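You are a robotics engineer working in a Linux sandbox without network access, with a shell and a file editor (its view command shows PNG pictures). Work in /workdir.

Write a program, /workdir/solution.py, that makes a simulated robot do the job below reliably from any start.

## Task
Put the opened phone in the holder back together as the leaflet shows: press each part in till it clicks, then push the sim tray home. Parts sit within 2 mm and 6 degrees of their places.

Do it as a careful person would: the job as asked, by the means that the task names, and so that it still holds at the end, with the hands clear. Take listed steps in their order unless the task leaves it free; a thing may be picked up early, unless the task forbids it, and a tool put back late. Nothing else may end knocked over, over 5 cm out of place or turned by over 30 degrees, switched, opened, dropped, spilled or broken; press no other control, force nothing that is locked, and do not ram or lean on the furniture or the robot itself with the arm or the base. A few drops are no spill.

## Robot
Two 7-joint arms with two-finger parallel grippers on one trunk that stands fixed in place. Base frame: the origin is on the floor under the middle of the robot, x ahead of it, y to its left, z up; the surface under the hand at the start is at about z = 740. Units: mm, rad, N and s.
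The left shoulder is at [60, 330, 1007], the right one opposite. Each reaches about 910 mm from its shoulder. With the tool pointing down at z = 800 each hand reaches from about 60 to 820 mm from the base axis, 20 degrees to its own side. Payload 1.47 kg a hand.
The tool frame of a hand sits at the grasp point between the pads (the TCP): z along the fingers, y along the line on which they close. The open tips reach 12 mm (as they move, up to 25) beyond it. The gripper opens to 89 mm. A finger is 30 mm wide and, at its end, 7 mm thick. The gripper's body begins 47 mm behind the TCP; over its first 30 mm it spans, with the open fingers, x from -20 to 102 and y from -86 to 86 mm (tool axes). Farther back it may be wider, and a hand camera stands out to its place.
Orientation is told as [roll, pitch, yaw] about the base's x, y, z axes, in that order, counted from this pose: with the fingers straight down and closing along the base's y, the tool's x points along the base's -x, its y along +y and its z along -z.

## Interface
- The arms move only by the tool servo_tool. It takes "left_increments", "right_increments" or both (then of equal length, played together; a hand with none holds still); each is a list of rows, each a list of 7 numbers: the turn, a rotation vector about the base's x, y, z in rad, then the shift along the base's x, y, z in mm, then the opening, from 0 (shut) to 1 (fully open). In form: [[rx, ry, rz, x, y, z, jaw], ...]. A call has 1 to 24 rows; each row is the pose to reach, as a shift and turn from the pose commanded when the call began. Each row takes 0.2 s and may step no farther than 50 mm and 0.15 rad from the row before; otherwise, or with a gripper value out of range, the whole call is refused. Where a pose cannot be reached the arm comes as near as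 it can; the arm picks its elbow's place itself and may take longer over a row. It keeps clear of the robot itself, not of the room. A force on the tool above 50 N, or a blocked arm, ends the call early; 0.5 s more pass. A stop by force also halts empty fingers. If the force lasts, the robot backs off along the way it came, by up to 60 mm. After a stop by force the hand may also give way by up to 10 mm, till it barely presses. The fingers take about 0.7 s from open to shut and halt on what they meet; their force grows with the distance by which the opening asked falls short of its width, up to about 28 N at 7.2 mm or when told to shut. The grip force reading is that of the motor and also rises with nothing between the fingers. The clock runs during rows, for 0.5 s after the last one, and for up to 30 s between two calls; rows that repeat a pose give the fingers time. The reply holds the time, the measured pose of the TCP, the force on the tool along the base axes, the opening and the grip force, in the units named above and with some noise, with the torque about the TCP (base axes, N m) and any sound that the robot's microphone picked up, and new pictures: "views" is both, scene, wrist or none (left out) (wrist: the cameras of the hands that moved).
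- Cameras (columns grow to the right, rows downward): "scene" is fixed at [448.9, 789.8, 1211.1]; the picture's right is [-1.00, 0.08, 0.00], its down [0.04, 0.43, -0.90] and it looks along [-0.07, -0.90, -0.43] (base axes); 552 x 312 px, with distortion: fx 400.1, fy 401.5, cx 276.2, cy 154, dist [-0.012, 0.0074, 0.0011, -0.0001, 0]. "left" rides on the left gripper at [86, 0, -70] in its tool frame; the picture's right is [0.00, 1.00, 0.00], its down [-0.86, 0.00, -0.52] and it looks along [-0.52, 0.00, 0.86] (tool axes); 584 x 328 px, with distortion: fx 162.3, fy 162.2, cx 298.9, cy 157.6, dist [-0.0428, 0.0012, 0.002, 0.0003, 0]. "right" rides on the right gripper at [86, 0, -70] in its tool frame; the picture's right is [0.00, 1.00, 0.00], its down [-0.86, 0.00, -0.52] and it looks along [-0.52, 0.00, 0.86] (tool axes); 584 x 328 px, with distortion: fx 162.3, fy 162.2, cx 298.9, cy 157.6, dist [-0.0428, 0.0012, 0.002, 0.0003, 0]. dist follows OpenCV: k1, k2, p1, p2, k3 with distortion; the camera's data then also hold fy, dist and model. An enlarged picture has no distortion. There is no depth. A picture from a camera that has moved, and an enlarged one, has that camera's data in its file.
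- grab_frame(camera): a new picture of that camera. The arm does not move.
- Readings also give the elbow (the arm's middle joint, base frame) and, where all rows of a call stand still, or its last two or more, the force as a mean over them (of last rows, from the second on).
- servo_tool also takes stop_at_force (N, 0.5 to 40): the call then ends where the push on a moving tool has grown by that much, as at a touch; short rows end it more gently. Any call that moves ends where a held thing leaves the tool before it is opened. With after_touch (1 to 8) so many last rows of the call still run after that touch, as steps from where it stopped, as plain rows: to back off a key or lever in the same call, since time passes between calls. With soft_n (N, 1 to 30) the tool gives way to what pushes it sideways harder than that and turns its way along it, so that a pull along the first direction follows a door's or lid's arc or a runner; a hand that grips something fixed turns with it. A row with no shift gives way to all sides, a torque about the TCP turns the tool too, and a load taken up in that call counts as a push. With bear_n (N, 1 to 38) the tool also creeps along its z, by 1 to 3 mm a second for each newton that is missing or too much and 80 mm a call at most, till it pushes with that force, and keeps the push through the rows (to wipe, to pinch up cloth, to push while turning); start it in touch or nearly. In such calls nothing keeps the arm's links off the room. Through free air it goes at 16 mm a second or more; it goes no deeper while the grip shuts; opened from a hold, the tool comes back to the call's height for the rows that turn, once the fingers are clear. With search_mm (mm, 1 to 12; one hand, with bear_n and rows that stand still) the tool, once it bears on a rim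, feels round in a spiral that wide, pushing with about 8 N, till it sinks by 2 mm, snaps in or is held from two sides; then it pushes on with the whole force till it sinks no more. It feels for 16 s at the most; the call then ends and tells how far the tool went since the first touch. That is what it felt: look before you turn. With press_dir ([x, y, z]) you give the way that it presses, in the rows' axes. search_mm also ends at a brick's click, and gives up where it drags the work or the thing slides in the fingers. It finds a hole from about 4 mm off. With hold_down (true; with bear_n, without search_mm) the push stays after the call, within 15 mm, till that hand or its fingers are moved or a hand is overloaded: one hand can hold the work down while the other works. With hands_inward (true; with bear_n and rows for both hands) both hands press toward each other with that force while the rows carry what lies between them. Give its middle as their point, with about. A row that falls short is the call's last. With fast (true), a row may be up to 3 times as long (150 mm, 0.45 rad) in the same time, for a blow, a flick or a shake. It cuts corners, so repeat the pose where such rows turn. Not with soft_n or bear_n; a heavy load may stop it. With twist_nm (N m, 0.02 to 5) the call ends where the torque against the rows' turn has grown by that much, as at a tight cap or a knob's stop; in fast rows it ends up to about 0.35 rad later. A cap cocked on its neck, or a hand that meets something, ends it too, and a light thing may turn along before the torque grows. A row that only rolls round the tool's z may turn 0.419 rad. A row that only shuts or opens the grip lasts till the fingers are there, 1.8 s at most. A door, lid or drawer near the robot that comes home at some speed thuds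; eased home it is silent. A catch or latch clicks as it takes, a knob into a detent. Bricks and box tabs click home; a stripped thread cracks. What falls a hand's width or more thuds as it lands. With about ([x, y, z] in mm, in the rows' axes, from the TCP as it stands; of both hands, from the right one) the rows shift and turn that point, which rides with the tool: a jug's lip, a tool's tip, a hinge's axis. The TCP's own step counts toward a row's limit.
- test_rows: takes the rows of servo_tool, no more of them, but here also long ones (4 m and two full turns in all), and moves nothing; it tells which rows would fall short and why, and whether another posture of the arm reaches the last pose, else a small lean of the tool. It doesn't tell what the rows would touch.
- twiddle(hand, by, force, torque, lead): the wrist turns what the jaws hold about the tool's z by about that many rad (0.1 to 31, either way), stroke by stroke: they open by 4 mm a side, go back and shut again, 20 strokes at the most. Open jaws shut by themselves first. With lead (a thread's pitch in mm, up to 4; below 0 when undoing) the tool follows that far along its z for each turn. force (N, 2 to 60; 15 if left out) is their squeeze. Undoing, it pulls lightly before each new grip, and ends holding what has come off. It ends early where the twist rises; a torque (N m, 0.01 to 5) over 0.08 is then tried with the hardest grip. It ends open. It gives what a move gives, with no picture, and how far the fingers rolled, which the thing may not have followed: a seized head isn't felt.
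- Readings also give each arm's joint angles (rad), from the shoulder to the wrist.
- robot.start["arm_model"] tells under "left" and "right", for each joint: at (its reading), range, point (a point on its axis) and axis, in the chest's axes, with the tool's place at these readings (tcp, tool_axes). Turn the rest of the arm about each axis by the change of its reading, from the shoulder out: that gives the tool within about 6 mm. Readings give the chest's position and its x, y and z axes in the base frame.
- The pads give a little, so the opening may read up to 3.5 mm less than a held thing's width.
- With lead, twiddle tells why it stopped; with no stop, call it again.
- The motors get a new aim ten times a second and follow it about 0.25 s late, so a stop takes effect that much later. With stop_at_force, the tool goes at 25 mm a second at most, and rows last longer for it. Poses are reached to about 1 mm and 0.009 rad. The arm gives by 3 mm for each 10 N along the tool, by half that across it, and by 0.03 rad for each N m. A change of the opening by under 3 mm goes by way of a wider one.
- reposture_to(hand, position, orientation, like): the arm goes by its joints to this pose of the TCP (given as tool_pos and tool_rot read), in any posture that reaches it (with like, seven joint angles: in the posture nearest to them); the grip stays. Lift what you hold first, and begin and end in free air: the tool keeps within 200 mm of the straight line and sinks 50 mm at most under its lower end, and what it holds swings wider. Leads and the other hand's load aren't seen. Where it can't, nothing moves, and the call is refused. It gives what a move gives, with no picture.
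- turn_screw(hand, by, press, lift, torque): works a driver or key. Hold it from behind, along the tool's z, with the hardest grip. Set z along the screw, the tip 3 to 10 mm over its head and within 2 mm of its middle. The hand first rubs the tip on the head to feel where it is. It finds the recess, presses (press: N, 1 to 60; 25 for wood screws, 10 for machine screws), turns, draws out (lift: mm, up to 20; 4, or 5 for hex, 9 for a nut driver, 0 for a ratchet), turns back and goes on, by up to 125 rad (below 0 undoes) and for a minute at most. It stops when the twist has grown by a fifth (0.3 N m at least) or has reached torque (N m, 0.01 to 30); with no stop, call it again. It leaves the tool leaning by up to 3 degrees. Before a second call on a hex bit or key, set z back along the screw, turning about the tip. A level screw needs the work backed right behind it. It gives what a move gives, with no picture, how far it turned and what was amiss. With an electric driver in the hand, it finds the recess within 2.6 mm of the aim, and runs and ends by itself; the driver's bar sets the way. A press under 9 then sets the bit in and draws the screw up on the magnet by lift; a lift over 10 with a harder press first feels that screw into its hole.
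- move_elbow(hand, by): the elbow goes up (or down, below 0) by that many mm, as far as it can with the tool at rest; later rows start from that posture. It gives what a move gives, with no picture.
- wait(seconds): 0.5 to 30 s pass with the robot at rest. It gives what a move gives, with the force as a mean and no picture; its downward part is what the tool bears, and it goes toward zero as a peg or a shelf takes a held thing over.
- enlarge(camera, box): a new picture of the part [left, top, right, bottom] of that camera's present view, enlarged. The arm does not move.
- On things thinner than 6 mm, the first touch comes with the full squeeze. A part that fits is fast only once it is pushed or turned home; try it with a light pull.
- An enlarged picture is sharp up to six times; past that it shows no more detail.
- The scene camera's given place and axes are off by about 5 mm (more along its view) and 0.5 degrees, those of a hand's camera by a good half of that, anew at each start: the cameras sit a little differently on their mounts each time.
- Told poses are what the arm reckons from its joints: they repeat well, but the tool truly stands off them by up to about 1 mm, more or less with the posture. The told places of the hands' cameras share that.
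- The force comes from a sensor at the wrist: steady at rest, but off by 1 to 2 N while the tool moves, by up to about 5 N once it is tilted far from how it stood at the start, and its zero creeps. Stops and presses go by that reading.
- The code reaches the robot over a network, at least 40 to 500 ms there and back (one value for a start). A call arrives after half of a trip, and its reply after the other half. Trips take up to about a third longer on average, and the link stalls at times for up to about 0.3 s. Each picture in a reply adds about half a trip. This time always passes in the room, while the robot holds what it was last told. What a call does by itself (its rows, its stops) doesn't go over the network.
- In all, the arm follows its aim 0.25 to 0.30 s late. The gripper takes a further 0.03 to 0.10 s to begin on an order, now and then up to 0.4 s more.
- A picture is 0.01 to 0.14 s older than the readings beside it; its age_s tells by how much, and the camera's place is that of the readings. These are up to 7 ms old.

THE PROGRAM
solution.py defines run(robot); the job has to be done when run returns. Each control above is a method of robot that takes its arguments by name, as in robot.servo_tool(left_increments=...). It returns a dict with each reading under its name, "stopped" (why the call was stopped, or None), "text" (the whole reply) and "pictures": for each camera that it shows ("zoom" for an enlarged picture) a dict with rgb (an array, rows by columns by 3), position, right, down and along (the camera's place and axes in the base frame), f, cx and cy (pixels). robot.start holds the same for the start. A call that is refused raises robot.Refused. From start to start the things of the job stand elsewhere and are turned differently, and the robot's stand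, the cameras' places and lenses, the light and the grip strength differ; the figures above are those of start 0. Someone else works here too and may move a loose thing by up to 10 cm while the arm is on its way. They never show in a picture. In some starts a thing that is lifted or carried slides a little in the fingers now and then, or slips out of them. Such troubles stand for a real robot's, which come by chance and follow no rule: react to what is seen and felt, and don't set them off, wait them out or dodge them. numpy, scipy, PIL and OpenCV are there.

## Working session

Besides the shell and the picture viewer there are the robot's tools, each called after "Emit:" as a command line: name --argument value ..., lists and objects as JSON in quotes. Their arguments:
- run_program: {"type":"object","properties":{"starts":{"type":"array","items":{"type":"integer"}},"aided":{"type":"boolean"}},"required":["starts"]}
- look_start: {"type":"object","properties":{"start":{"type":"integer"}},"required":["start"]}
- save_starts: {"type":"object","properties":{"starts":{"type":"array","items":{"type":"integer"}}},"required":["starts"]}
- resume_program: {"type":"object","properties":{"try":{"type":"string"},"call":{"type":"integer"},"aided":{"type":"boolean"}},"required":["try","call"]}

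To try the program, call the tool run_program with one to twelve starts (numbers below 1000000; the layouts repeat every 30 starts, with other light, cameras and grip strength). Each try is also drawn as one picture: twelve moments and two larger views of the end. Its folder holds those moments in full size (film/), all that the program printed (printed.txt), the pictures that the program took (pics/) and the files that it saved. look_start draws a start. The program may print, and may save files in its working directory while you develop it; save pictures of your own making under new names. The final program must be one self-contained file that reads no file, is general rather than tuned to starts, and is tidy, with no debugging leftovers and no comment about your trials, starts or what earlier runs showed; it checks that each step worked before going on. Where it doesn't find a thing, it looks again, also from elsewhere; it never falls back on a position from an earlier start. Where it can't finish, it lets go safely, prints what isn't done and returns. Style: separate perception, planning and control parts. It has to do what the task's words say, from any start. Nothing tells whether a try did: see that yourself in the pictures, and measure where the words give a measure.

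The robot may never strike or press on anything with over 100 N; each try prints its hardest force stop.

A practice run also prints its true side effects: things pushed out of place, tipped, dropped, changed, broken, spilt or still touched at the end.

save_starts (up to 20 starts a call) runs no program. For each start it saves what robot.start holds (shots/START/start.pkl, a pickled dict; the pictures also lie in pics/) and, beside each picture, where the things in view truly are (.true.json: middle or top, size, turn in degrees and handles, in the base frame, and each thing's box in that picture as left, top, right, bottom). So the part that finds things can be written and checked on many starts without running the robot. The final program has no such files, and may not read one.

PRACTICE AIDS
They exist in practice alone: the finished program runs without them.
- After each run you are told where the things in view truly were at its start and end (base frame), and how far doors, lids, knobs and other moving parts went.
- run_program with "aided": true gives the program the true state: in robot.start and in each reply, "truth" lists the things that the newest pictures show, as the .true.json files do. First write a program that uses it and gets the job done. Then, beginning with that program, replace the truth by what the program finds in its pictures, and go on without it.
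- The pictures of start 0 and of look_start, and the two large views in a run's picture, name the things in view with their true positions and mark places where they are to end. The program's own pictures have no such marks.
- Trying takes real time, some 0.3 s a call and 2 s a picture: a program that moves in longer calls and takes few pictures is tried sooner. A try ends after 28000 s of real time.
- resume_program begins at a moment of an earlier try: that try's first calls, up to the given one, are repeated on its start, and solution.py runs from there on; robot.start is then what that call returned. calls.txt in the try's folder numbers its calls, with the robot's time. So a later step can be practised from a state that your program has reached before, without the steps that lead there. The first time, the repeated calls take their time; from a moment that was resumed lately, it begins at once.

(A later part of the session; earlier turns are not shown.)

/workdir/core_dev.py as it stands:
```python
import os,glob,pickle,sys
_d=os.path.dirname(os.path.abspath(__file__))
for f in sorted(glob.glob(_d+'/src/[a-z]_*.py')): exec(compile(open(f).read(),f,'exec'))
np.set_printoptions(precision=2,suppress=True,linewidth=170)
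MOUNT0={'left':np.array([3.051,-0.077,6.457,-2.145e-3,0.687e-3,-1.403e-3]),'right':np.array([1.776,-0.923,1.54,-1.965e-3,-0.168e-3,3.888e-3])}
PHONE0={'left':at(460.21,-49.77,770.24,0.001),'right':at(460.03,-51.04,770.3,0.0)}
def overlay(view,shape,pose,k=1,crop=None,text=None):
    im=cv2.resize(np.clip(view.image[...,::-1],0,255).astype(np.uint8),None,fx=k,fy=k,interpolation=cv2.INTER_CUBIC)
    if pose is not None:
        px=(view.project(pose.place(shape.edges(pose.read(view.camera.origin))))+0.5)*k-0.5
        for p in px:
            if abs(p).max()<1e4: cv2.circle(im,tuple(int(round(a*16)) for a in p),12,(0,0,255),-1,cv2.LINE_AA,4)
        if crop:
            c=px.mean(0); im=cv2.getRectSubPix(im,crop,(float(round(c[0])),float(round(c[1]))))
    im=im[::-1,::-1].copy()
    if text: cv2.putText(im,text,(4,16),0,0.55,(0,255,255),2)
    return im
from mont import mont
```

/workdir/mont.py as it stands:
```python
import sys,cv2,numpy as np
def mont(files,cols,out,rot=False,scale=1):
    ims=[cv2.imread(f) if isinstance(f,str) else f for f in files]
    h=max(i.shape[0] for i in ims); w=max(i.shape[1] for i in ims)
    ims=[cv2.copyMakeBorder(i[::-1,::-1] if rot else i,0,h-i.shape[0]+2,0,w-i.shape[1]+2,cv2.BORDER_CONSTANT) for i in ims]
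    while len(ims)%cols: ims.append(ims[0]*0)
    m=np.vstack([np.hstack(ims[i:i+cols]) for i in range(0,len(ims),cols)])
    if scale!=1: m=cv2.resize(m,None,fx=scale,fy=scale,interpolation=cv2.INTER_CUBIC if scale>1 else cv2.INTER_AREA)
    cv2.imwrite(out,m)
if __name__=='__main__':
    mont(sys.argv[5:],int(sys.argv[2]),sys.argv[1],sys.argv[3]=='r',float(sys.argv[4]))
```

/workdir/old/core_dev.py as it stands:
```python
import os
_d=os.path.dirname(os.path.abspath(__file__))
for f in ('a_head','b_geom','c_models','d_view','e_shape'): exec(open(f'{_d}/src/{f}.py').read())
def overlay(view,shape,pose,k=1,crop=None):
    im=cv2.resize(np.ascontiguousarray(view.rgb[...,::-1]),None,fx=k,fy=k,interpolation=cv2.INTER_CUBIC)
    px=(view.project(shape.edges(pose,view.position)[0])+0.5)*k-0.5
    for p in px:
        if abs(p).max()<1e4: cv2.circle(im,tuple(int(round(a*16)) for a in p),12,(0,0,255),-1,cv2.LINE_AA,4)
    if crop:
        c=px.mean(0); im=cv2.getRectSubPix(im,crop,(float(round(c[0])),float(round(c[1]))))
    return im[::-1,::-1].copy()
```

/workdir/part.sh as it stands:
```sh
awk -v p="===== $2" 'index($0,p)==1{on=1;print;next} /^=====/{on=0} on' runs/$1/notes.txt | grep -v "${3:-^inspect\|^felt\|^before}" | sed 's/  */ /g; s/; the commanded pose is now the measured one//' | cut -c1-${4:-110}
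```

Emit:
run_program --starts '[523,524,525,526,527,528,529,530,531,532,533,534]' --aided true

```text
start 523: the program ran to its end; ended at 1356 s after 673 calls; force stops 0; side effects: none; picture: runs/057_start523/film.png
truly, at the start (base frame, mm): loaded sim tray middle [587.0, -137.0, 755.0], turned -101.0 degrees; green main board middle [616.0, 330.0, 755.0], turned -73.0 degrees; large silver camera middle [637.0, 263.0, 757.0], turned -73.0 degrees; small gold camera middle [652.0, 210.0, 756.0], turned -73.0 degrees; blue charging board middle [502.0, 295.0, 756.0], turned -73.0 degrees; grey loudspeaker middle [522.0, 228.0, 756.0], turned -73.0 degrees; silver phone battery middle [730.0, -169.0, 756.0], turned -101.0 degrees; orange ribbon link middle [565.0, 293.0, 754.0], turned 17.0 degrees; black board shield middle [644.0, -152.0, 755.0], turned -101.0 degrees; teal back cover middle [649.0, -276.0, 759.0], turned -101.0 degrees; blue small parts mat middle [575.0, 260.0, 747.0], turned -73.0 degrees; opened teal phone middle [610.0, 50.0, 772.0], turned -90.0 degrees
truly, at the end (base frame, mm): loaded sim tray middle [657.0, 26.0, 771.0], turned -90.0 degrees; green main board middle [657.0, 40.0, 773.0], turned -90.0 degrees; large silver camera middle [676.0, 76.0, 773.0], turned -90.0 degrees; small gold camera middle [656.0, 76.0, 773.0], turned -89.0 degrees; blue charging board middle [544.0, 55.0, 772.0], turned -90.0 degrees; grey loudspeaker middle [544.0, 27.0, 772.0], turned -90.0 degrees; orange ribbon link middle [597.0, 55.0, 774.0], turned -92.0 degrees; teal back cover middle [610.0, 50.0, 775.0], turned -90.0 degrees; blue small parts mat middle [575.0, 260.0, 747.0], turned -73.0 degrees; blue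 large parts mat middle [660.0, -225.0, 750.0], turned -101.0 degrees; opened teal phone middle [610.0, 50.0, 772.0], turned -90.0 degrees
FAILED []
real 869 s

start 524: the program ran to its end; ended at 1024 s after 558 calls; force stops 0; side effects: none; picture: runs/057_start524/film.png
truly, at the start (base frame, mm): loaded sim tray middle [461.0, -131.0, 755.0], turned -76.0 degrees; green main board middle [510.0, 351.0, 755.0], turned -60.0 degrees; large silver camera middle [545.0, 291.0, 757.0], turned -60.0 degrees; small gold camera middle [573.0, 243.0, 756.0], turned -60.0 degrees; black earpiece middle [521.0, 213.0, 756.0], turned -60.0 degrees; blue charging board middle [406.0, 291.0, 756.0], turned -60.0 degrees; grey loudspeaker middle [441.0, 230.0, 756.0], turned -60.0 degrees; silver phone battery middle [604.0, -101.0, 756.0], turned -76.0 degrees; orange ribbon link middle [468.0, 304.0, 754.0], turned 30.0 degrees; black board shield middle [518.0, -121.0, 755.0], turned -76.0 degrees; teal back cover middle [576.0, -231.0, 759.0], turned -76.0 degrees; opened teal phone middle [510.0, 50.0, 772.0], turned -90.0 degrees; blue large parts mat middle [563.0, -180.0, 750.0], turned -76.0 degrees; blue small parts mat middle [486.0, 274.0, 747.0], turned -60.0 degrees
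truly, at the end (base frame, mm): green main board middle [557.0, 40.0, 773.0], turned -90.0 degrees; large silver camera middle [576.0, 76.0, 773.0], turned -89.0 degrees; blue charging board middle [444.0, 55.0, 772.0], turned -88.0 degrees; grey loudspeaker middle [444.0, 27.0, 772.0], turned -88.0 degrees; orange ribbon link middle [496.0, 55.0, 774.0], turned -90.0 degrees; teal back cover middle [510.0, 50.0, 775.0], turned -90.0 degrees; blue small parts mat middle [486.0, 274.0, 747.0], turned -60.0 degrees; blue large parts mat middle [563.0, -181.0, 750.0], turned -76.0 degrees; opened teal phone middle [510.0, 50.0, 772.0], turned -90.0 degrees
FAILED []
real 643 s

start 525: the program ran to its end; ended at 1338 s after 672 calls; force stops 0; side effects: none; picture: runs/057_start525/film.png
truly, at the start (base frame, mm): loaded sim tray middle [512.0, -245.0, 755.0], turned -120.0 degrees; green main board middle [563.0, 237.0, 755.0], turned -79.0 degrees; large silver camera middle [576.0, 169.0, 757.0], turned -79.0 degrees; small gold camera middle [587.0, 115.0, 756.0], turned -79.0 degrees; black earpiece middle [528.0, 103.0, 756.0], turned -79.0 degrees; round vibration motor middle [469.0, 91.0, 756.0], turned -79.0 degrees; blue charging board middle [445.0, 214.0, 756.0], turned -79.0 degrees; grey loudspeaker middle [459.0, 145.0, 756.0], turned -79.0 degrees; silver phone battery middle [637.0, -321.0, 756.0], turned -120.0 degrees; orange ribbon link middle [508.0, 206.0, 754.0], turned 11.0 degrees; black board shield middle [561.0, -278.0, 755.0], turned -120.0 degrees; teal back cover middle [527.0, -397.0, 759.0], turned -120.0 degrees; opened teal phone middle [510.0, -100.0, 772.0], turned -90.0 degrees; blue small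 parts mat middle [515.0, 172.0, 747.0], turned -79.0 degrees; blue large parts mat middle [553.0, -352.0, 750.0], turned -120.0 degrees
truly, at the end (base frame, mm): loaded sim tray middle [558.0, -123.0, 771.0], turned -90.0 degrees; green main board middle [558.0, -110.0, 773.0], turned -90.0 degrees; large silver camera middle [576.0, -74.0, 773.0], turned -90.0 degrees; blue charging board middle [445.0, -95.0, 772.0], turned -90.0 degrees; grey loudspeaker middle [445.0, -123.0, 772.0], turned -90.0 degrees; orange ribbon link middle [497.0, -95.0, 774.0], turned -90.0 degrees; teal back cover middle [510.0, -100.0, 775.0], turned -90.0 degrees; blue large parts mat middle [553.0, -352.0, 750.0], turned -120.0 degrees; blue small parts mat middle [514.0, 172.0, 747.0], turned -79.0 degrees; opened teal phone middle [510.0, -100.0, 772.0], turned -90.0 degrees
FAILED []
real 821 s

start 526: the program ran to its end; ended at 1148 s after 597 calls; force stops 0; side effects: none; picture: runs/057_start526/film.png
truly, at the start (base frame, mm): loaded sim tray middle [482.0, -216.0, 755.0], turned -77.0 degrees; green main board middle [540.0, 272.0, 755.0], turned -55.0 degrees; large silver camera middle [579.0, 214.0, 757.0], turned -55.0 degrees; small gold camera middle [611.0, 169.0, 756.0], turned -55.0 degrees; blue charging board middle [441.0, 203.0, 756.0], turned -55.0 degrees; grey loudspeaker middle [481.0, 146.0, 756.0], turned -55.0 degrees; silver phone battery middle [625.0, -185.0, 756.0], turned -77.0 degrees; orange ribbon link middle [502.0, 221.0, 754.0], turned 35.0 degrees; black board shield middle [540.0, -206.0, 755.0], turned -77.0 degrees; teal back cover middle [597.0, -316.0, 759.0], turned -77.0 degrees; opened teal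 phone middle [560.0, -50.0, 772.0], turned -90.0 degrees; blue small parts mat middle [522.0, 192.0, 747.0], turned -55.0 degrees; blue large parts mat middle [585.0, -265.0, 750.0], turned -77.0 degrees
truly, at the end (base frame, mm): loaded sim tray middle [482.0, -216.0, 755.0], turned -77.0 degrees; green main board middle [608.0, -60.0, 773.0], turned -90.0 degrees; large silver camera middle [626.0, -25.0, 773.0], turned -92.0 degrees; small gold camera middle [607.0, -25.0, 773.0], turned -93.0 degrees; black earpiece middle [631.0, -59.0, 772.0], turned -88.0 degrees; round vibration motor middle [495.0, -22.0, 772.0], turned -98.0 degrees; blue charging board middle [495.0, -46.0, 772.0], turned -89.0 degrees; grey loudspeaker middle [495.0, -73.0, 772.0], turned -88.0 degrees; silver phone battery middle [548.0, -50.0, 772.0], turned -90.0 degrees; orange ribbon link middle [544.0, -60.0, 774.0], turned -96.0 degrees; black board shield middle [540.0, -206.0, 755.0], turned -77.0 degrees; teal back cover middle [597.0, -316.0, 759.0], turned -77.0 degrees; blue large parts mat middle [585.0, -265.0, 750.0], turned -77.0 degrees; blue small parts mat middle [522.0, 192.0, 747.0], turned -55.0 degrees; opened teal phone middle [560.0, -50.0, 772.0], turned -90.0 degrees
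FAILED ['ribbon:False']
real 703 s

start 527: the program ran to its end; ended at 1061 s after 559 calls; force stops 0; side effects: none; picture: runs/057_start527/film.png
truly, at the start (base frame, mm): loaded sim tray middle [424.0, -245.0, 755.0], turned -78.0 degrees; green main board middle [638.0, 195.0, 755.0], turned -117.0 degrees; large silver camera middle [607.0, 133.0, 757.0], turned -117.0 degrees; small gold camera middle [582.0, 84.0, 756.0], turned -117.0 degrees; black earpiece middle [528.0, 111.0, 756.0], turned -117.0 degrees; blue charging board middle [532.0, 250.0, 756.0], turned -117.0 degrees; grey loudspeaker middle [500.0, 188.0, 756.0], turned -117.0 degrees; silver phone battery middle [568.0, -219.0, 756.0], turned -78.0 degrees; orange ribbon link middle [576.0, 205.0, 754.0], turned -27.0 degrees; black board shield middle [482.0, -237.0, 755.0], turned -78.0 degrees; teal back cover middle [536.0, -349.0, 759.0], turned -78.0 degrees; opened teal phone middle [510.0, -50.0, 772.0], turned -90.0 degrees; blue large parts mat middle [525.0, -298.0, 750.0], turned -78.0 degrees; blue small parts mat middle [560.0, 174.0, 747.0], turned -117.0 degrees
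truly, at the end (base frame, mm): loaded sim tray middle [557.0, -73.0, 771.0], turned -90.0 degrees; green main board middle [557.0, -60.0, 773.0], turned -89.0 degrees; large silver camera middle [576.0, -24.0, 773.0], turned -89.0 degrees; small gold camera middle [556.0, -24.0, 773.0], turned -90.0 degrees; blue charging board middle [444.0, -45.0, 772.0], turned -90.0 degrees; grey loudspeaker middle [444.0, -73.0, 772.0], turned -90.0 degrees; orange ribbon link middle [497.0, -45.0, 774.0], turned -90.0 degrees; teal back cover middle [510.0, -50.0, 775.0], turned -90.0 degrees; blue large parts mat middle [525.0, -298.0, 750.0], turned -78.0 degrees; blue small parts mat middle [560.0, 174.0, 747.0], turned -117.0 degrees; opened teal phone middle [510.0, -50.0, 772.0], turned -90.0 degrees
FAILED []
real 665 s

start 528: the program ran to its end; ended at 995 s after 547 calls; force stops 0; side effects: none; picture: runs/057_start528/film.png
truly, at the start (base frame, mm): loaded sim tray middle [492.0, -316.0, 755.0], turned -82.0 degrees; green main board middle [698.0, 93.0, 755.0], turned -104.0 degrees; large silver camera middle [681.0, 25.0, 757.0], turned -104.0 degrees; small gold camera middle [668.0, -28.0, 756.0], turned -104.0 degrees; black earpiece middle [610.0, -14.0, 756.0], turned -104.0 degrees; blue charging board middle [581.0, 122.0, 756.0], turned -104.0 degrees; grey loudspeaker middle [564.0, 54.0, 756.0], turned -104.0 degrees; silver phone battery middle [637.0, -300.0, 756.0], turned -82.0 degrees; orange ribbon link middle [635.0, 88.0, 754.0], turned -14.0 degrees; black board shield middle [550.0, -312.0, 755.0], turned -82.0 degrees; teal back cover middle [596.0, -427.0, 759.0], turned -82.0 degrees; opened teal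 phone middle [560.0, -150.0, 772.0], turned -90.0 degrees; blue large parts mat middle [589.0, -376.0, 750.0], turned -82.0 degrees; blue small parts mat middle [626.0, 54.0, 747.0], turned -104.0 degrees
truly, at the end (base frame, mm): green main board middle [607.0, -159.0, 773.0], turned -90.0 degrees; large silver camera middle [626.0, -124.0, 773.0], turned -89.0 degrees; small gold camera middle [606.0, -124.0, 773.0], turned -90.0 degrees; blue charging board middle [494.0, -145.0, 772.0], turned -89.0 degrees; grey loudspeaker middle [494.0, -173.0, 772.0], turned -90.0 degrees; orange ribbon link middle [547.0, -145.0, 774.0], turned -90.0 degrees; teal back cover middle [560.0, -149.0, 775.0], turned -90.0 degrees; blue large parts mat middle [589.0, -376.0, 750.0], turned -82.0 degrees; opened teal phone middle [560.0, -149.0, 772.0], turned -90.0 degrees; blue small parts mat middle [626.0, 54.0, 747.0], turned -104.0 degrees
FAILED []
real 654 s

start 529: the program ran to its end; ended at 1190 s after 622 calls; force stops 0; side effects: none; picture: runs/057_start529/film.png
truly, at the start (base frame, mm): loaded sim tray middle [571.0, -195.0, 755.0], turned -93.0 degrees; green main board middle [641.0, 262.0, 755.0], turned -70.0 degrees; large silver camera middle [664.0, 196.0, 757.0], turned -70.0 degrees; small gold camera middle [683.0, 145.0, 756.0], turned -70.0 degrees; black earpiece middle [626.0, 124.0, 756.0], turned -70.0 degrees; blue charging board middle [528.0, 222.0, 756.0], turned -70.0 degrees; grey loudspeaker middle [551.0, 156.0, 756.0], turned -70.0 degrees; silver phone battery middle [717.0, -208.0, 756.0], turned -93.0 degrees; orange ribbon link middle [591.0, 223.0, 754.0], turned 20.0 degrees; black board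 shield middle [629.0, -203.0, 755.0], turned -93.0 degrees; teal back cover middle [652.0, -324.0, 759.0], turned -93.0 degrees; opened teal phone middle [660.0, 0.0, 772.0], turned -90.0 degrees; blue large parts mat middle [655.0, -272.0, 750.0], turned -93.0 degrees; blue small parts mat middle [603.0, 190.0, 747.0], turned -70.0 degrees
truly, at the end (base frame, mm): loaded sim tray middle [707.0, -23.0, 771.0], turned -90.0 degrees; green main board middle [707.0, -9.0, 773.0], turned -90.0 degrees; large silver camera middle [726.0, 26.0, 773.0], turned -90.0 degrees; small gold camera middle [706.0, 26.0, 773.0], turned -91.0 degrees; black earpiece middle [731.0, -8.0, 772.0], turned -90.0 degrees; blue charging board middle [594.0, 5.0, 772.0], turned -90.0 degrees; grey loudspeaker middle [594.0, -23.0, 772.0], turned -90.0 degrees; orange ribbon link middle [646.0, 5.0, 774.0], turned -88.0 degrees; teal back cover middle [660.0, 1.0, 775.0], turned -90.0 degrees; blue large parts mat middle [655.0, -272.0, 750.0], turned -93.0 degrees; blue small parts mat middle [603.0, 190.0, 747.0], turned -70.0 degrees
FAILED []
real 726 s

start 530: the program ran to its end; ended at 983 s after 535 calls; force stops 0; side effects: none; picture: runs/057_start530/film.png
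truly, at the start (base frame, mm): loaded sim tray middle [409.0, -198.0, 755.0], turned -115.0 degrees; green main board middle [434.0, 249.0, 755.0], turned -89.0 degrees; large silver camera middle [435.0, 179.0, 757.0], turned -89.0 degrees; small gold camera middle [435.0, 124.0, 756.0], turned -89.0 degrees; blue charging board middle [314.0, 247.0, 756.0], turned -89.0 degrees; grey loudspeaker middle [315.0, 177.0, 756.0], turned -89.0 degrees; silver phone battery middle [540.0, -262.0, 756.0], turned -115.0 degrees; orange ribbon link middle [374.0, 228.0, 754.0], turned 1.0 degrees; black board shield middle [460.0, -225.0, 755.0], turned -115.0 degrees; teal back cover middle [438.0, -347.0, 759.0], turned -115.0 degrees; opened teal phone middle [460.0, -50.0, 772.0], turned -90.0 degrees; blue small parts mat middle [375.0, 193.0, 747.0], turned -89.0 degrees; blue large parts mat middle [459.0, -300.0, 750.0], turned -115.0 degrees; phone leaflet middle [743.0, -132.0, 873.0], turned -89.0 degrees
truly, at the end (base frame, mm): green main board middle [508.0, -60.0, 773.0], turned -90.0 degrees; large silver camera middle [526.0, -24.0, 773.0], turned -90.0 degrees; small gold camera middle [507.0, -24.0, 773.0], turned -90.0 degrees; blue charging board middle [395.0, -45.0, 772.0], turned -90.0 degrees; grey loudspeaker middle [395.0, -73.0, 772.0], turned -89.0 degrees; orange ribbon link middle [447.0, -45.0, 774.0], turned -90.0 degrees; teal back cover middle [460.0, -50.0, 775.0], turned -90.0 degrees; blue large parts mat middle [459.0, -300.0, 750.0], turned -115.0 degrees; blue small parts mat middle [375.0, 193.0, 747.0], turned -89.0 degrees; phone leaflet middle [743.0, -132.0, 873.0], turned -89.0 degrees; opened teal phone middle [460.0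, -50.0, 772.0], turned -90.0 degrees
FAILED []
real 620 s

start 531: the program ran to its end; ended at 1000 s after 572 calls; force stops 0; side effects: none; picture: runs/057_start531/film.png
truly, at the start (base frame, mm): loaded sim tray middle [540.0, -181.0, 755.0], turned -72.0 degrees; green main board middle [703.0, 306.0, 755.0], turned -112.0 degrees; large silver camera middle [677.0, 240.0, 757.0], turned -112.0 degrees; blue charging board middle [592.0, 350.0, 756.0], turned -112.0 degrees; grey loudspeaker middle [566.0, 285.0, 756.0], turned -112.0 degrees; silver phone battery middle [680.0, -139.0, 756.0], turned -72.0 degrees; orange ribbon link middle [640.0, 309.0, 754.0], turned -22.0 degrees; black board shield middle [596.0, -167.0, 755.0], turned -72.0 degrees; teal back cover middle [662.0, -271.0, 759.0], turned -72.0 degrees; opened teal phone middle [610.0, 50.0, 772.0], turned -90.0 degrees
truly, at the end (base frame, mm): green main board middle [657.0, 40.0, 773.0], turned -90.0 degrees; large silver camera middle [676.0, 76.0, 773.0], turned -89.0 degrees; small gold camera middle [656.0, 76.0, 773.0], turned -87.0 degrees; blue charging board middle [544.0, 55.0, 772.0], turned -90.0 degrees; grey loudspeaker middle [544.0, 27.0, 772.0], turned -92.0 degrees; orange ribbon link middle [596.0, 55.0, 774.0], turned -90.0 degrees; teal back cover middle [610.0, 50.0, 775.0], turned -90.0 degrees; blue small parts mat middle [627.0, 276.0, 747.0], turned -112.0 degrees; blue large parts mat middle [646.0, -222.0, 750.0], turned -72.0 degrees; opened teal phone middle [610.0, 50.0, 772.0], turned -90.0 degrees
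FAILED []
real 639 s

start 532: the program ran to its end; ended at 992 s after 526 calls; force stops 0; side effects: none; picture: runs/057_start532/film.png
truly, at the start (base frame, mm): loaded sim tray middle [515.0, -314.0, 755.0], turned -99.0 degrees; green main board middle [644.0, 82.0, 755.0], turned -118.0 degrees; large silver camera middle [611.0, 20.0, 757.0], turned -118.0 degrees; small gold camera middle [585.0, -29.0, 756.0], turned -118.0 degrees; black earpiece middle [532.0, 0.0, 756.0], turned -118.0 degrees; round vibration motor middle [479.0, 28.0, 756.0], turned -118.0 degrees; blue charging board middle [538.0, 138.0, 756.0], turned -118.0 degrees; grey loudspeaker middle [505.0, 76.0, 756.0], turned -118.0 degrees; silver phone battery middle [659.0, -340.0, 756.0], turned -99.0 degrees; orange ribbon link middle [582.0, 92.0, 754.0], turned -28.0 degrees; black board shield middle [572.0, -327.0, 755.0], turned -99.0 degrees; teal back cover middle [583.0, -450.0, 759.0], turned -99.0 degrees; blue small parts mat middle [565.0, 61.0, 747.0], turned -118.0 degrees; opened teal phone middle [560.0, -150.0, 772.0], turned -90.0 degrees; blue large parts mat middle [591.0, -399.0, 750.0], turned -99.0 degrees
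truly, at the end (base frame, mm): green main board middle [608.0, -159.0, 773.0], turned -90.0 degrees; large silver camera middle [626.0, -124.0, 773.0], turned -91.0 degrees; small gold camera middle [607.0, -124.0, 773.0], turned -91.0 degrees; blue charging board middle [495.0, -145.0, 772.0], turned -89.0 degrees; grey loudspeaker middle [495.0, -173.0, 772.0], turned -90.0 degrees; orange ribbon link middle [547.0, -145.0, 774.0], turned -89.0 degrees; teal back cover middle [560.0, -149.0, 775.0], turned -90.0 degrees; blue large parts mat middle [591.0, -399.0, 750.0], turned -99.0 degrees; opened teal phone middle [560.0, -149.0, 772.0], turned -90.0 degrees; blue small parts mat middle [565.0, 61.0, 747.0], turned -118.0 degrees; phone leaflet middle [916.0, -229.0, 873.0], turned -93.0 degrees
FAILED []
real 628 s

start 533: the program ran to its end; ended at 1148 s after 613 calls; force stops 0; side effects: none; picture: runs/057_start533/film.png
truly, at the start (base frame, mm): loaded sim tray middle [489.0, -366.0, 755.0], turned -71.0 degrees; green main board middle [591.0, 154.0, 755.0], turned -80.0 degrees; large silver camera middle [603.0, 85.0, 757.0], turned -80.0 degrees; small gold camera middle [613.0, 31.0, 756.0], turned -80.0 degrees; black earpiece middle [554.0, 20.0, 756.0], turned -80.0 degrees; blue charging board middle [473.0, 133.0, 756.0], turned -80.0 degrees; grey loudspeaker middle [485.0, 64.0, 756.0], turned -80.0 degrees; silver phone battery middle [628.0, -321.0, 756.0], turned -71.0 degrees; orange ribbon link middle [535.0, 124.0, 754.0], turned 10.0 degrees; black board shield middle [545.0, -350.0, 755.0], turned -71.0 degrees; teal back cover middle [613.0, -453.0, 759.0], turned -71.0 degrees; blue small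 parts mat middle [541.0, 89.0, 747.0], turned -80.0 degrees; opened teal phone middle [610.0, -150.0, 772.0], turned -90.0 degrees
truly, at the end (base frame, mm): green main board middle [658.0, -160.0, 773.0], turned -90.0 degrees; large silver camera middle [676.0, -124.0, 773.0], turned -89.0 degrees; small gold camera middle [657.0, -124.0, 773.0], turned -89.0 degrees; black earpiece middle [682.0, -158.0, 772.0], turned -89.0 degrees; round vibration motor middle [545.0, -122.0, 772.0], turned -90.0 degrees; blue charging board middle [545.0, -145.0, 772.0], turned -90.0 degrees; grey loudspeaker middle [545.0, -173.0, 772.0], turned -90.0 degrees; teal back cover middle [610.0, -150.0, 775.0], turned -90.0 degrees; blue large parts mat middle [596.0, -404.0, 750.0], turned -71.0 degrees; opened teal phone middle [610.0, -150.0, 772.0], turned -90.0 degrees; blue small parts mat middle [541.0, 89.0, 747.0], turned -80.0 degrees
FAILED []
real 739 s

start 534: the program ran to its end; ended at 1134 s after 604 calls; force stops 0; side effects: none; picture: runs/057_start534/film.png
truly, at the start (base frame, mm): loaded sim tray middle [463.0, -66.0, 755.0], turned -99.0 degrees; green main board middle [601.0, 374.0, 755.0], turned -84.0 degrees; large silver camera middle [608.0, 305.0, 757.0], turned -84.0 degrees; small gold camera middle [614.0, 250.0, 756.0], turned -84.0 degrees; black earpiece middle [555.0, 244.0, 756.0], turned -84.0 degrees; round vibration motor middle [495.0, 237.0, 756.0], turned -84.0 degrees; blue charging board middle [482.0, 361.0, 756.0], turned -84.0 degrees; grey loudspeaker middle [489.0, 292.0, 756.0], turned -84.0 degrees; silver phone battery middle [606.0, -91.0, 756.0], turned -99.0 degrees; orange ribbon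 link middle [544.0, 348.0, 754.0], turned 6.0 degrees; black board shield middle [519.0, -78.0, 755.0], turned -99.0 degrees; teal back cover middle [531.0, -201.0, 759.0], turned -99.0 degrees; opened teal phone middle [560.0, 50.0, 772.0], turned -90.0 degrees; blue large parts mat middle [539.0, -150.0, 750.0], turned -99.0 degrees; blue small parts mat middle [547.0, 313.0, 747.0], turned -84.0 degrees; phone leaflet middle [810.0, 19.0, 873.0], turned -87.0 degrees
truly, at the end (base frame, mm): green main board middle [608.0, 40.0, 773.0], turned -90.0 degrees; large silver camera middle [626.0, 76.0, 773.0], turned -88.0 degrees; small gold camera middle [607.0, 76.0, 773.0], turned -91.0 degrees; black earpiece middle [632.0, 41.0, 772.0], turned -91.0 degrees; round vibration motor middle [495.0, 78.0, 772.0], turned -1.0 degrees; blue charging board middle [495.0, 55.0, 772.0], turned -90.0 degrees; grey loudspeaker middle [495.0, 27.0, 772.0], turned -89.0 degrees; orange ribbon link middle [547.0, 55.0, 774.0], turned -91.0 degrees; teal back cover middle [560.0, 50.0, 775.0], turned -90.0 degrees; blue small parts mat middle [547.0, 313.0, 747.0], turned -84.0 degrees; blue large parts mat middle [539.0, -150.0, 750.0], turned -99.0 degrees; opened teal phone middle [560.0, 50.0, 772.0], turned -90.0 degrees
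FAILED []
real 714 s
```

```bash
cd /workdir; ./part.sh 057_start526 ribbon '^inspect\|^felt\|^overview\|^blot\|^mat' 130 | head -50; for r in runs/057_*; do echo "$r: $(grep 'overhang' $r/notes.txt | awk '{print $4}' | tr '\n' ' ')"; grep "=====\|RETRY\|TROUBLE\|pop\|dragged\|shoved\|unwinding\|found" $r/notes.txt | awk '/=====/{h=$2" "$3;next}{print h": "$0}' | cut -c1-100 | sed 's/  */ /g'; done
```

```text
===== ribbon 594/432s
before grip ribbon [ 0. -0.1 -0. 0. 0.1 0. ] s0.87 c1.00 #60
grip 12.10 10.7 30
approach ribbon [ 0.3 0. 0.2 -0.1 0.1 -0. ] s0.61 c0.95 [0. 0.69 0.84] #61
in hand ribbon [ 4.9 -0.1 0.5 2.1 -0.1 0.1] s0.53 c0.65 #62
down True [ 0.02 0.08 -0. ] 2.31
approach ribbon [-0.3 0.1 -0.5 -0. 0. 0. ] s0.68 c0.97 [-0.04 0.92 0.99] #63
in phone ribbon [-3.4 0.2 0. 0.2 -1.2 -0.4] s0.85 c0.99 #64
* pinch 30 48.00 [535.73 -45.27 799.8 179.55] to [547.67 -45.41 774.24 0.05]
before grip ribbon [ 0.3 0.3 -0. -0. 0. 0.1] s0.83 c0.43 #65
* pinch short by 3.00 slack 4.30
grip 8.40 0.2 47
RETRY it did not stay in the fingers
approach ribbon [ 0.2 0.1 0.1 -0. 0. 0. ] s0.68 c0.97 [-0.03 0.91 0.97] #66
in phone ribbon [-3.7 -2.5 -0. 2.4 0.1 0.1] s0.84 c0.99 #67
* pinch 28 48.05 [535.61 -48.71 799.81 178.62] to [547.86 -45.3 774.29 0.08]
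before grip ribbon [ 0.6 -0. -0. -0. 0. 0. ] s0.88 c0.42 #68
* pinch short by 3.49 slack 4.30
grip 9.30 0.1 48
RETRY it did not stay in the fingers
hunt ribbon #69
suspect ribbon [543.8 -47.5 775.2 179.9] s0.84 c0.99 0.00 #70
confirm ribbon [-0.1 -0. 0.2 -0. 0. -0. ] s0.79 c0.99 #71
confirm ribbon [-0.4 0.2 -0.5 -0. -0. 0.2] s0.91 c0.98 #72
* both ribbon [544.3 -47.5 774.8 179.9] s0.77 c0.98 34.89 0.06
* found [-16.98 2.08 35.12] tilt 0 err [1. 0. 1.] true tilt 2 525s
* pinch 31 56.00 [531.96 -47.51 797.69 179.89] to [ 547.86 -45.3 774.29 -179.92]
before grip ribbon [-0.3 0.2 0. 0. 0. -0. ] s0.82 c0.30 #73
* pinch short by 3.61 slack 4.30
grip 8.40 0.2 56
RETRY it did not stay in the fingers
approach ribbon [-0.2 -0.3 -0. -0. 0. -0. ] s0.70 c0.95 [0.15 0.75 0.67] #74
in phone ribbon [ 3.9 5.5 -0. -0.6 -0.1 1.3] s0.90 c0.99 #75
* pinch 30 38.00 [ 523.01 -51.83 800.89 -179.06] to [ 547.63 -45.58 774.28 -179.96]
before grip ribbon [-0.7 -0.2 -0. 0. 0. 0.1] s0.89 c0.47 #76
* pinch short by 2.81 slack 4.30
grip 9.30 1.8 38
RETRY it did not stay in the fingers
approach ribbon [ 0.2 -0. 0.1 -0. 0. 0. ] s0.68 c0.95 [0.16 0.75 0.66] #77
in phone ribbon [ 3.9 6. -0. -2.3 0.1 0.3] s0.86 c0.99 #78
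* shoved [-14. -0.34 -0. ] [-14.06 0.19 0.61] [-0.1 0. 0.5]
approach ribbon [-0.5 0. -0. -0. 0. -0. ] s0.68 c0.96 [0.16 0.74 0.65] #79
in phone ribbon [ 3.8 4.7 -0. -3.8 0.2 -0.9] s0.84 c0.99 #80
* pinch 29 48.11 [535.2 -52.09 799.9 178.76] to [ 547.37 -45.61 774.41 -179.94]
before grip ribbon [-0.5 -0.3 -0. 0. -0. 0.1] s0.81 c0.43 #81
* pinch short by 3.79 slack 4.30
grip 7.80 0.0 48
RETRY it did not stay in the fingers
approach ribbon [-0.2 0. 0.1 -0. 0. -0. ] s0.68 c0.97 [0.17 0.74 0.64] #82
in phone ribbon [ 3.8 4.7 -0. -3.2 0.1 -0. ] s0.86 c0.99 #83
runs/057_start523: 13.25 0.25 
earpiece 298/184s: ! heard: pop
vibration motor: RETRY it did not stay in the fingers
battery 54/436s: RETRY it left the fingers
battery 54/436s: * found [ 40.05 -87.54 7.68] tilt 10 err [ 0. 0. -1.] true tilt 10 485s
shield 800/576s: RETRY it left the fingers
shield 800/576s: * found [ 43.71 -64.45 9.78] tilt 22 err [0. 0. 0.] true tilt 22 614s
shield 800/576s: * shoved [-19. -0.03 0. ] [-18.9 0.2 0. ] [-0.1 0.7 0.2]
shield 800/576s: * found [ 98.13 -114.76 1.6 ] tilt 0 err [-0. 0. -0.] true tilt 0 722s
shield 800/576s: * dragged 4 [-0.77 -3.59 -0. ] -0.37 [0. 1.1 3.2] False
runs/057_start524: 14.38 0.00 
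cover 781/520s: RETRY it left the fingers
cover 781/520s: * found [ 48.11 -203.05 12.55] tilt 7 err [-1. 0. 0.] true tilt 7 555s
runs/057_start525: 13.25 0.00 
earpiece 291/176s: * dragged 4 [-0.03 3.16 -0. ] -0.86 [-0.9 -0.4 1.5] False
vibration motor: RETRY it tips over in the fingers
shield 765/561s: RETRY it does not click
shield 765/561s: RETRY it does not click
shield 765/561s: * found [49.25 -9.19 36.51] tilt 0 err [0. 1. 1.] true tilt 0 633s
shield 765/561s: RETRY it does not click
shield 765/561s: RETRY it does not click
shield 765/561s: RETRY it does not click
shield 765/561s: * found [49.54 -8.78 36.41] tilt 0 err [1. 1. 1.] true tilt 0 683s
shield 765/561s: RETRY it did not stay in the fingers
shield 765/561s: * unwinding [ 0.8 1.18 -1.06 1.01 -2.17 -1.39 -0.04] [ 0.22 -0.72 -0.13 0.01 0
shield 765/561s: * dragged 4 [-2.1 -1.71 -0. ] 0.19 [-1.9 1.2 3.8] False
runs/057_start526: 
loudspeaker 501/316s: * dragged 4 [ 0.27 0.02 -0. ] -3.63 [0.2 0.4 1.8] False
ribbon 594/432s: RETRY it did not stay in the fingers
ribbon 594/432s: RETRY it did not stay in the fingers
ribbon 594/432s: * found [-16.98 2.08 35.12] tilt 0 err [1. 0. 1.] true tilt 2 525s
ribbon 594/432s: RETRY it did not stay in the fingers
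ribbon 594/432s: RETRY it did not stay in the fingers
ribbon 594/432s: * shoved [-14. -0.34 -0. ] [-14.06 0.19 0.61] [-0.1 0. 0.5]
ribbon 594/432s: RETRY it did not stay in the fingers
ribbon 594/432s: RETRY it did not stay in the fingers
ribbon 594/432s: * found [-16.74 -0.09 35.12] tilt 0 err [1. 0. 1.] true tilt 1 600s
ribbon 594/432s: RETRY it did not stay in the fingers
ribbon 594/432s: RETRY it did not stay in the fingers
ribbon 594/432s: * shoved [ 1.12 -13.96 -0. ] [ 1. -14.2 0.3] [ 0.3 -0.2 0.2]
ribbon 594/432s: * found [-15.46 -12.81 35.43] tilt 1 err [1. 0. 0.] true tilt 1 648s
ribbon 594/432s: RETRY it left the fingers
ribbon 594/432s: * found [-15.58 -7.66 34.81] tilt 0 err [1. 0. 1.] true tilt 0 668s
ribbon 594/432s: RETRY it left the fingers
ribbon 594/432s: * found [-15.63 -7.8 35.19] tilt 0 err [ 1. -1. 1.] true tilt 0 687s
ribbon 594/432s: RETRY it did not stay in the fingers
ribbon 594/432s: TROUBLE it did not stay in the fingers
runs/057_start527: 15.38 0.00 
vibration motor: RETRY it tips over in the fingers
runs/057_start528: 13.75 13.75 0.00 
runs/057_start529: 14.75 8.25 0.25 
main board: RETRY it left the fingers
main board: * found [-15.44 138.51 5.11] tilt 0 err [0. 0. 0.] true tilt 0 96s
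vibration motor: RETRY it tips over in the fingers
runs/057_start530: 14.50 0.00 
runs/057_start531: 13.50 0.00 
earpiece 260/156s: * dragged 4 [ 0.96 3.15 -0. ] -7.90 [ 0. -0.1 -0.1] False
vibration motor: RETRY it tips over in the fingers
runs/057_start532: 14.00 0.00 
runs/057_start533: 14.75 0.00 
large camera: RETRY it left the fingers
large camera: * found [ 26.02 137.5 3.05] tilt 0 err [-0. 0. -0.] true tilt 0 143s
small camera: * dragged 4 [ 1.77 0.04 -0. ] -3.73 [-0.2 0.1 1. ] False
cover 872/591s: RETRY it left the fingers
cover 872/591s: * found [ 2.18 -234.61 11.57] tilt 8 err [ 0. -1. 1.] true tilt 8 625s
cover 872/591s: * shoved [56.86 15.74 0. ] [57.09 15.8 -0.02] [-0.7 -0.6 1. ]
cover 872/591s: * found [ 43.21 -189.3 13.43] tilt 7 err [ 1. -1. 1.] true tilt 7 657s
runs/057_start534: 13.75 0.25 
main board: RETRY it left the fingers
main board: * found [ 35.88 280.78 13.59] tilt 22 err [1. 1. 1.] true tilt 22 87s
earpiece 303/185s: * dragged 4 [-0.51 2.7 -0. ] 1.69 [-0.4 -0.7 0.7] False
vibration motor: RETRY it left the fingers
vibration motor: * found [-101.62 132.26 2.43] tilt 3 err [0. 1. 1.] true tilt 0 317s
```

```bash
cd /workdir && ./part.sh 057_start525 shield '^inspect\|^felt\|^overview\|^blot\|^mat\|^approach\|^suspect\|^confirm\|^hunt\|both' 110 | head -60; python lz.py 057_start526 2 1 61 62 64 67 f
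```

```text
===== shield 765/561s
before grip shield [-0.2 -0.2 -0. 0. 0. -0. ] s0.90 c1.00 #78
grip 44.00 7.3 0
in hand shield [ 0.2 0.9 -2. 0.2 -0.8 0.4] s0.84 c1.00 #80
down True [-0.16 0.43 -0. ] 3.53
down True [ 0.04 -0.47 -0. ] 3.43
down True [-0.36 -0.27 -0. ] 3.53
down True [ 0.04 0.13 -0. ] 3.61
in phone shield [ 1.8 0.3 0.4 -0.1 -0.1 -0.5] s0.90 c1.00 #82
press 3 0.28 1
press 5 0.28 1
press 9 0.28 1
RETRY it does not click
in phone shield [ 1.3 0.4 -0.3 0.1 0.1 -0.4] s0.96 c1.00 #84
press 3 -0.01 1
press 5 -0.01 1
press 9 -0.01 1
press 15 0.09 1
RETRY it does not click
* found [49.25 -9.19 36.51] tilt 0 err [0. 1. 1.] true tilt 0 633s
press 3 0.18 1
press 5 0.18 1
press 9 0.18 1
press 15 -0.02 1
RETRY it does not click
in phone shield [ 1.5 1.3 -0.3 0.1 0.2 -0.4] s0.90 c1.00 #90
press 3 0.32 1
press 5 0.32 1
press 9 0.32 1
press 15 0.22 1
RETRY it does not click
in phone shield [ 1.5 1.7 -0.3 0. 0.1 -0.5] s0.92 c1.00 #92
press 3 0.15 1
press 5 0.15 1
press 9 0.15 1
press 15 0.07 1
RETRY it does not click
* found [49.54 -8.78 36.41] tilt 0 err [1. 1. 1.] true tilt 0 683s
* pinch 33 63.00 [ 546.66 -107.41 796.08 179.8 ] to [ 558.58 -108.78 774.53 0.34]
before grip shield [ 0.3 -0.6 0. -0. -0. -0.1] s0.89 c1.00 #97
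* pinch short by 2.92 slack 4.20
grip 40.50 1.2 63
RETRY it did not stay in the fingers
* unwinding [ 0.8 1.18 -1.06 1.01 -2.17 -1.39 -0.04] [ 0.22 -0.72 -0.13 0.01 0. -0.01]
in phone shield [ 2.1 1.7 -0.3 0.1 0.1 0.4] s0.89 c1.00 #99
 ! heard: snap
* dragged 4 [-2.1 -1.71 -0. ] 0.19 [-1.9 1.2 3.8] False
in phone shield [-0.8 -0.1 0.4 -0. -0.2 -0.3] s0.93 c1.00 #101
press 3 0.66 0
in phone shield [-0.9 -0. 0.2 0.1 0. -0.3] s0.89 c1.00 #103
```

View /workdir/pics/a.png

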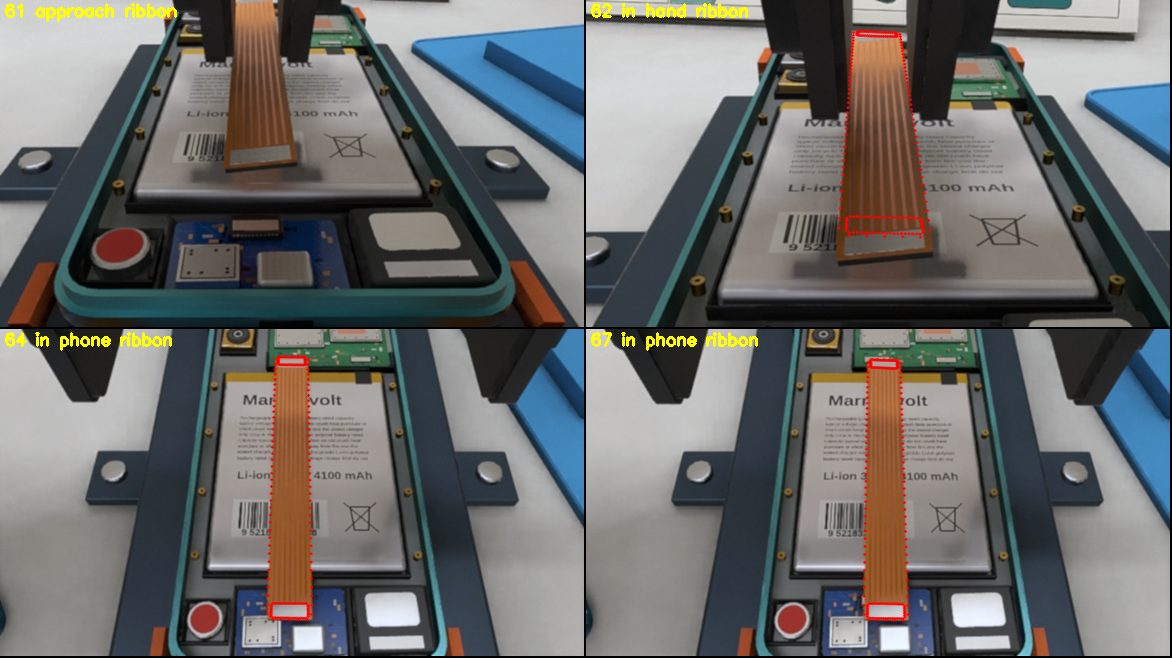

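```bash
cd /workdir && for p in shield ribbon cover; do echo $p; for r in runs/056_* runs/057_*; do ./part.sh $(basename $r) $p 'xxx' 200 | grep "^in phone" | tail -1 | sed 's/.*\[ *//; s/\].*//' | awk '{printf "(%s %s) ",$1,$2}'; done; echo; done; cat lz.py | head -30; cat core_dev.py
```

```text
shield
(-0.8 0.1) (-0.6 0.1) (-0.8 -0.1) (-0.5 0.1) (-0.9 -0.) (-0.6 0.2) (-0.6 0.) (-0.5 -0.) (-0.6 0.1) (-0.7 0.) (-0.9 -0.1) (-0.8 -0.1) (-0.8 0.1) (-0.9 0.) (-0.9 -0.) (-0.9 -0.1) (-0.8 0.1) (-1. -0.1) (-1. -0.) (-0.9 -0.) (-0.8 0.1) (-0.9 0.1) (-0.8 -0.) 
ribbon
(0.2 0.4) (0.1 0.1) (0.2 0.1) (-0. 0.2) (0.2 0.1) (0.1 0.1) (0.1 0.1) (0.1 0.2) (0.1 0.2) (0.2 0.2) (0. 0.2) (0.1 0.1) (-0.1 0.2) (0.2 0.1) (0.1 0.2) (8.9 12.3) (0.1 0.1) (0.2 0.2) (-0.1 0.1) (0.1 0.1) (0.1 0.2) (0.1 0.1) (0. 0.1) (0.1 0.3) 
cover
(0.1 -0.6) (0.3 -0.1) (-0.3 -0.) (0.2 0.3) (-0. -0.) (-0.7 0.2) (0.1 0.) (-0.3 -0.7) (-0.1 -0.1) (-0.4 -0.1) (0.3 0.) (-0.2 0.1) (-0.1 -0.1) (0.1 -0.4) (0.2 0.) (-0.2 0.) (-0.1 0.3) (-0. -0.3) (0.1 0.3) (0. 0.1) (0.2 -0.2) (-0. 0.3) (0.3 -0.4) 
# lazy log access: L=Log('032_start0'); L[i] -> entry with view ; L.show(idx,cols,scale)
from core_dev import *
class Log:
    def __init__(s,run):
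        d=sorted(glob.glob(f'runs/{run}') or glob.glob(f'runs/{run}*'))[-1]; s.f=open(d+'/log.pkl','rb'); ix=d+'/log.idx'
        if os.path.exists(ix): s.ix=pickle.load(open(ix,'rb')); return
        s.ix=[]
        while 1:
            p=s.f.tell()
            try: e=pickle.load(s.f)
            except EOFError: break
            s.ix.append((p,e['tag'],e['name']))
        pickle.dump(s.ix,open(ix,'wb'))
    def __getitem__(s,i):
        s.f.seek(s.ix[i][0]); e=pickle.load(s.f); o,a=e['camera']
        e['view']=View(dict(rgb=e['img'],position=o,right=a[:,0],down=a[:,1],along=a[:,2],f=e['focal'][0],fy=e['focal'][1],cx=e['centre'][0],cy=e['centre'][1],dist=e['dist']))
        for k in ('pose','guess'): e[k]=e[k] and Frame(*e[k])
        return e
    def show(s,idx,cols=3,scale=.6,fit=False):
        ims=[]
        for i in idx:
            e=s[i]; sh=SHAPES.get(e['name']); sh=sh.underside() if e.get('under') else sh
            ims.append(overlay(e['view'],sh,e['pose'] if fit and 'shown' not in e else None,text=f"{i} {e['tag']} {e['name']}"))
        mont(ims,cols,'pics/a.png',scale=scale)
if __name__=='__main__': Log(sys.argv[1]).show([int(a) for a in sys.argv[4:] if a!='f'],int(sys.argv[2]),float(sys.argv[3]),'f' in sys.argv)
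import os,glob,pickle,sys
_d=os.path.dirname(os.path.abspath(__file__))
for f in sorted(glob.glob(_d+'/src/[a-z]_*.py')): exec(compile(open(f).read(),f,'exec'))
np.set_printoptions(precision=2,suppress=True,linewidth=170)
MOUNT0={'left':np.array([3.051,-0.077,6.457,-2.145e-3,0.687e-3,-1.403e-3]),'right':np.array([1.776,-0.923,1.54,-1.965e-3,-0.168e-3,3.888e-3])}
PHONE0={'left':at(460.21,-49.77,770.24,0.001),'right':at(460.03,-51.04,770.3,0.0)}
def overlay(view,shape,pose,k=1,crop=None,text=None):
    im=cv2.resize(np.clip(view.image[...,::-1],0,255).astype(np.uint8),None,fx=k,fy=k,interpolation=cv2.INTER_CUBIC)
    if pose is not None:
        px=(view.project(pose.place(shape.edges(pose.read(view.camera.origin))))+0.5)*k-0.5
        for p in px:
            if abs(p).max()<1e4: cv2.circle(im,tuple(int(round(a*16)) for a in p),12,(0,0,255),-1,cv2.LINE_AA,4)
        if crop:
            c=px.mean(0); im=cv2.getRectSubPix(im,crop,(float(round(c[0])),float(round(c[1]))))
    im=im[::-1,::-1].copy()
    if text: cv2.putText(im,text,(4,16),0,0.55,(0,255,255),2)
    return im
from mont import mont
```

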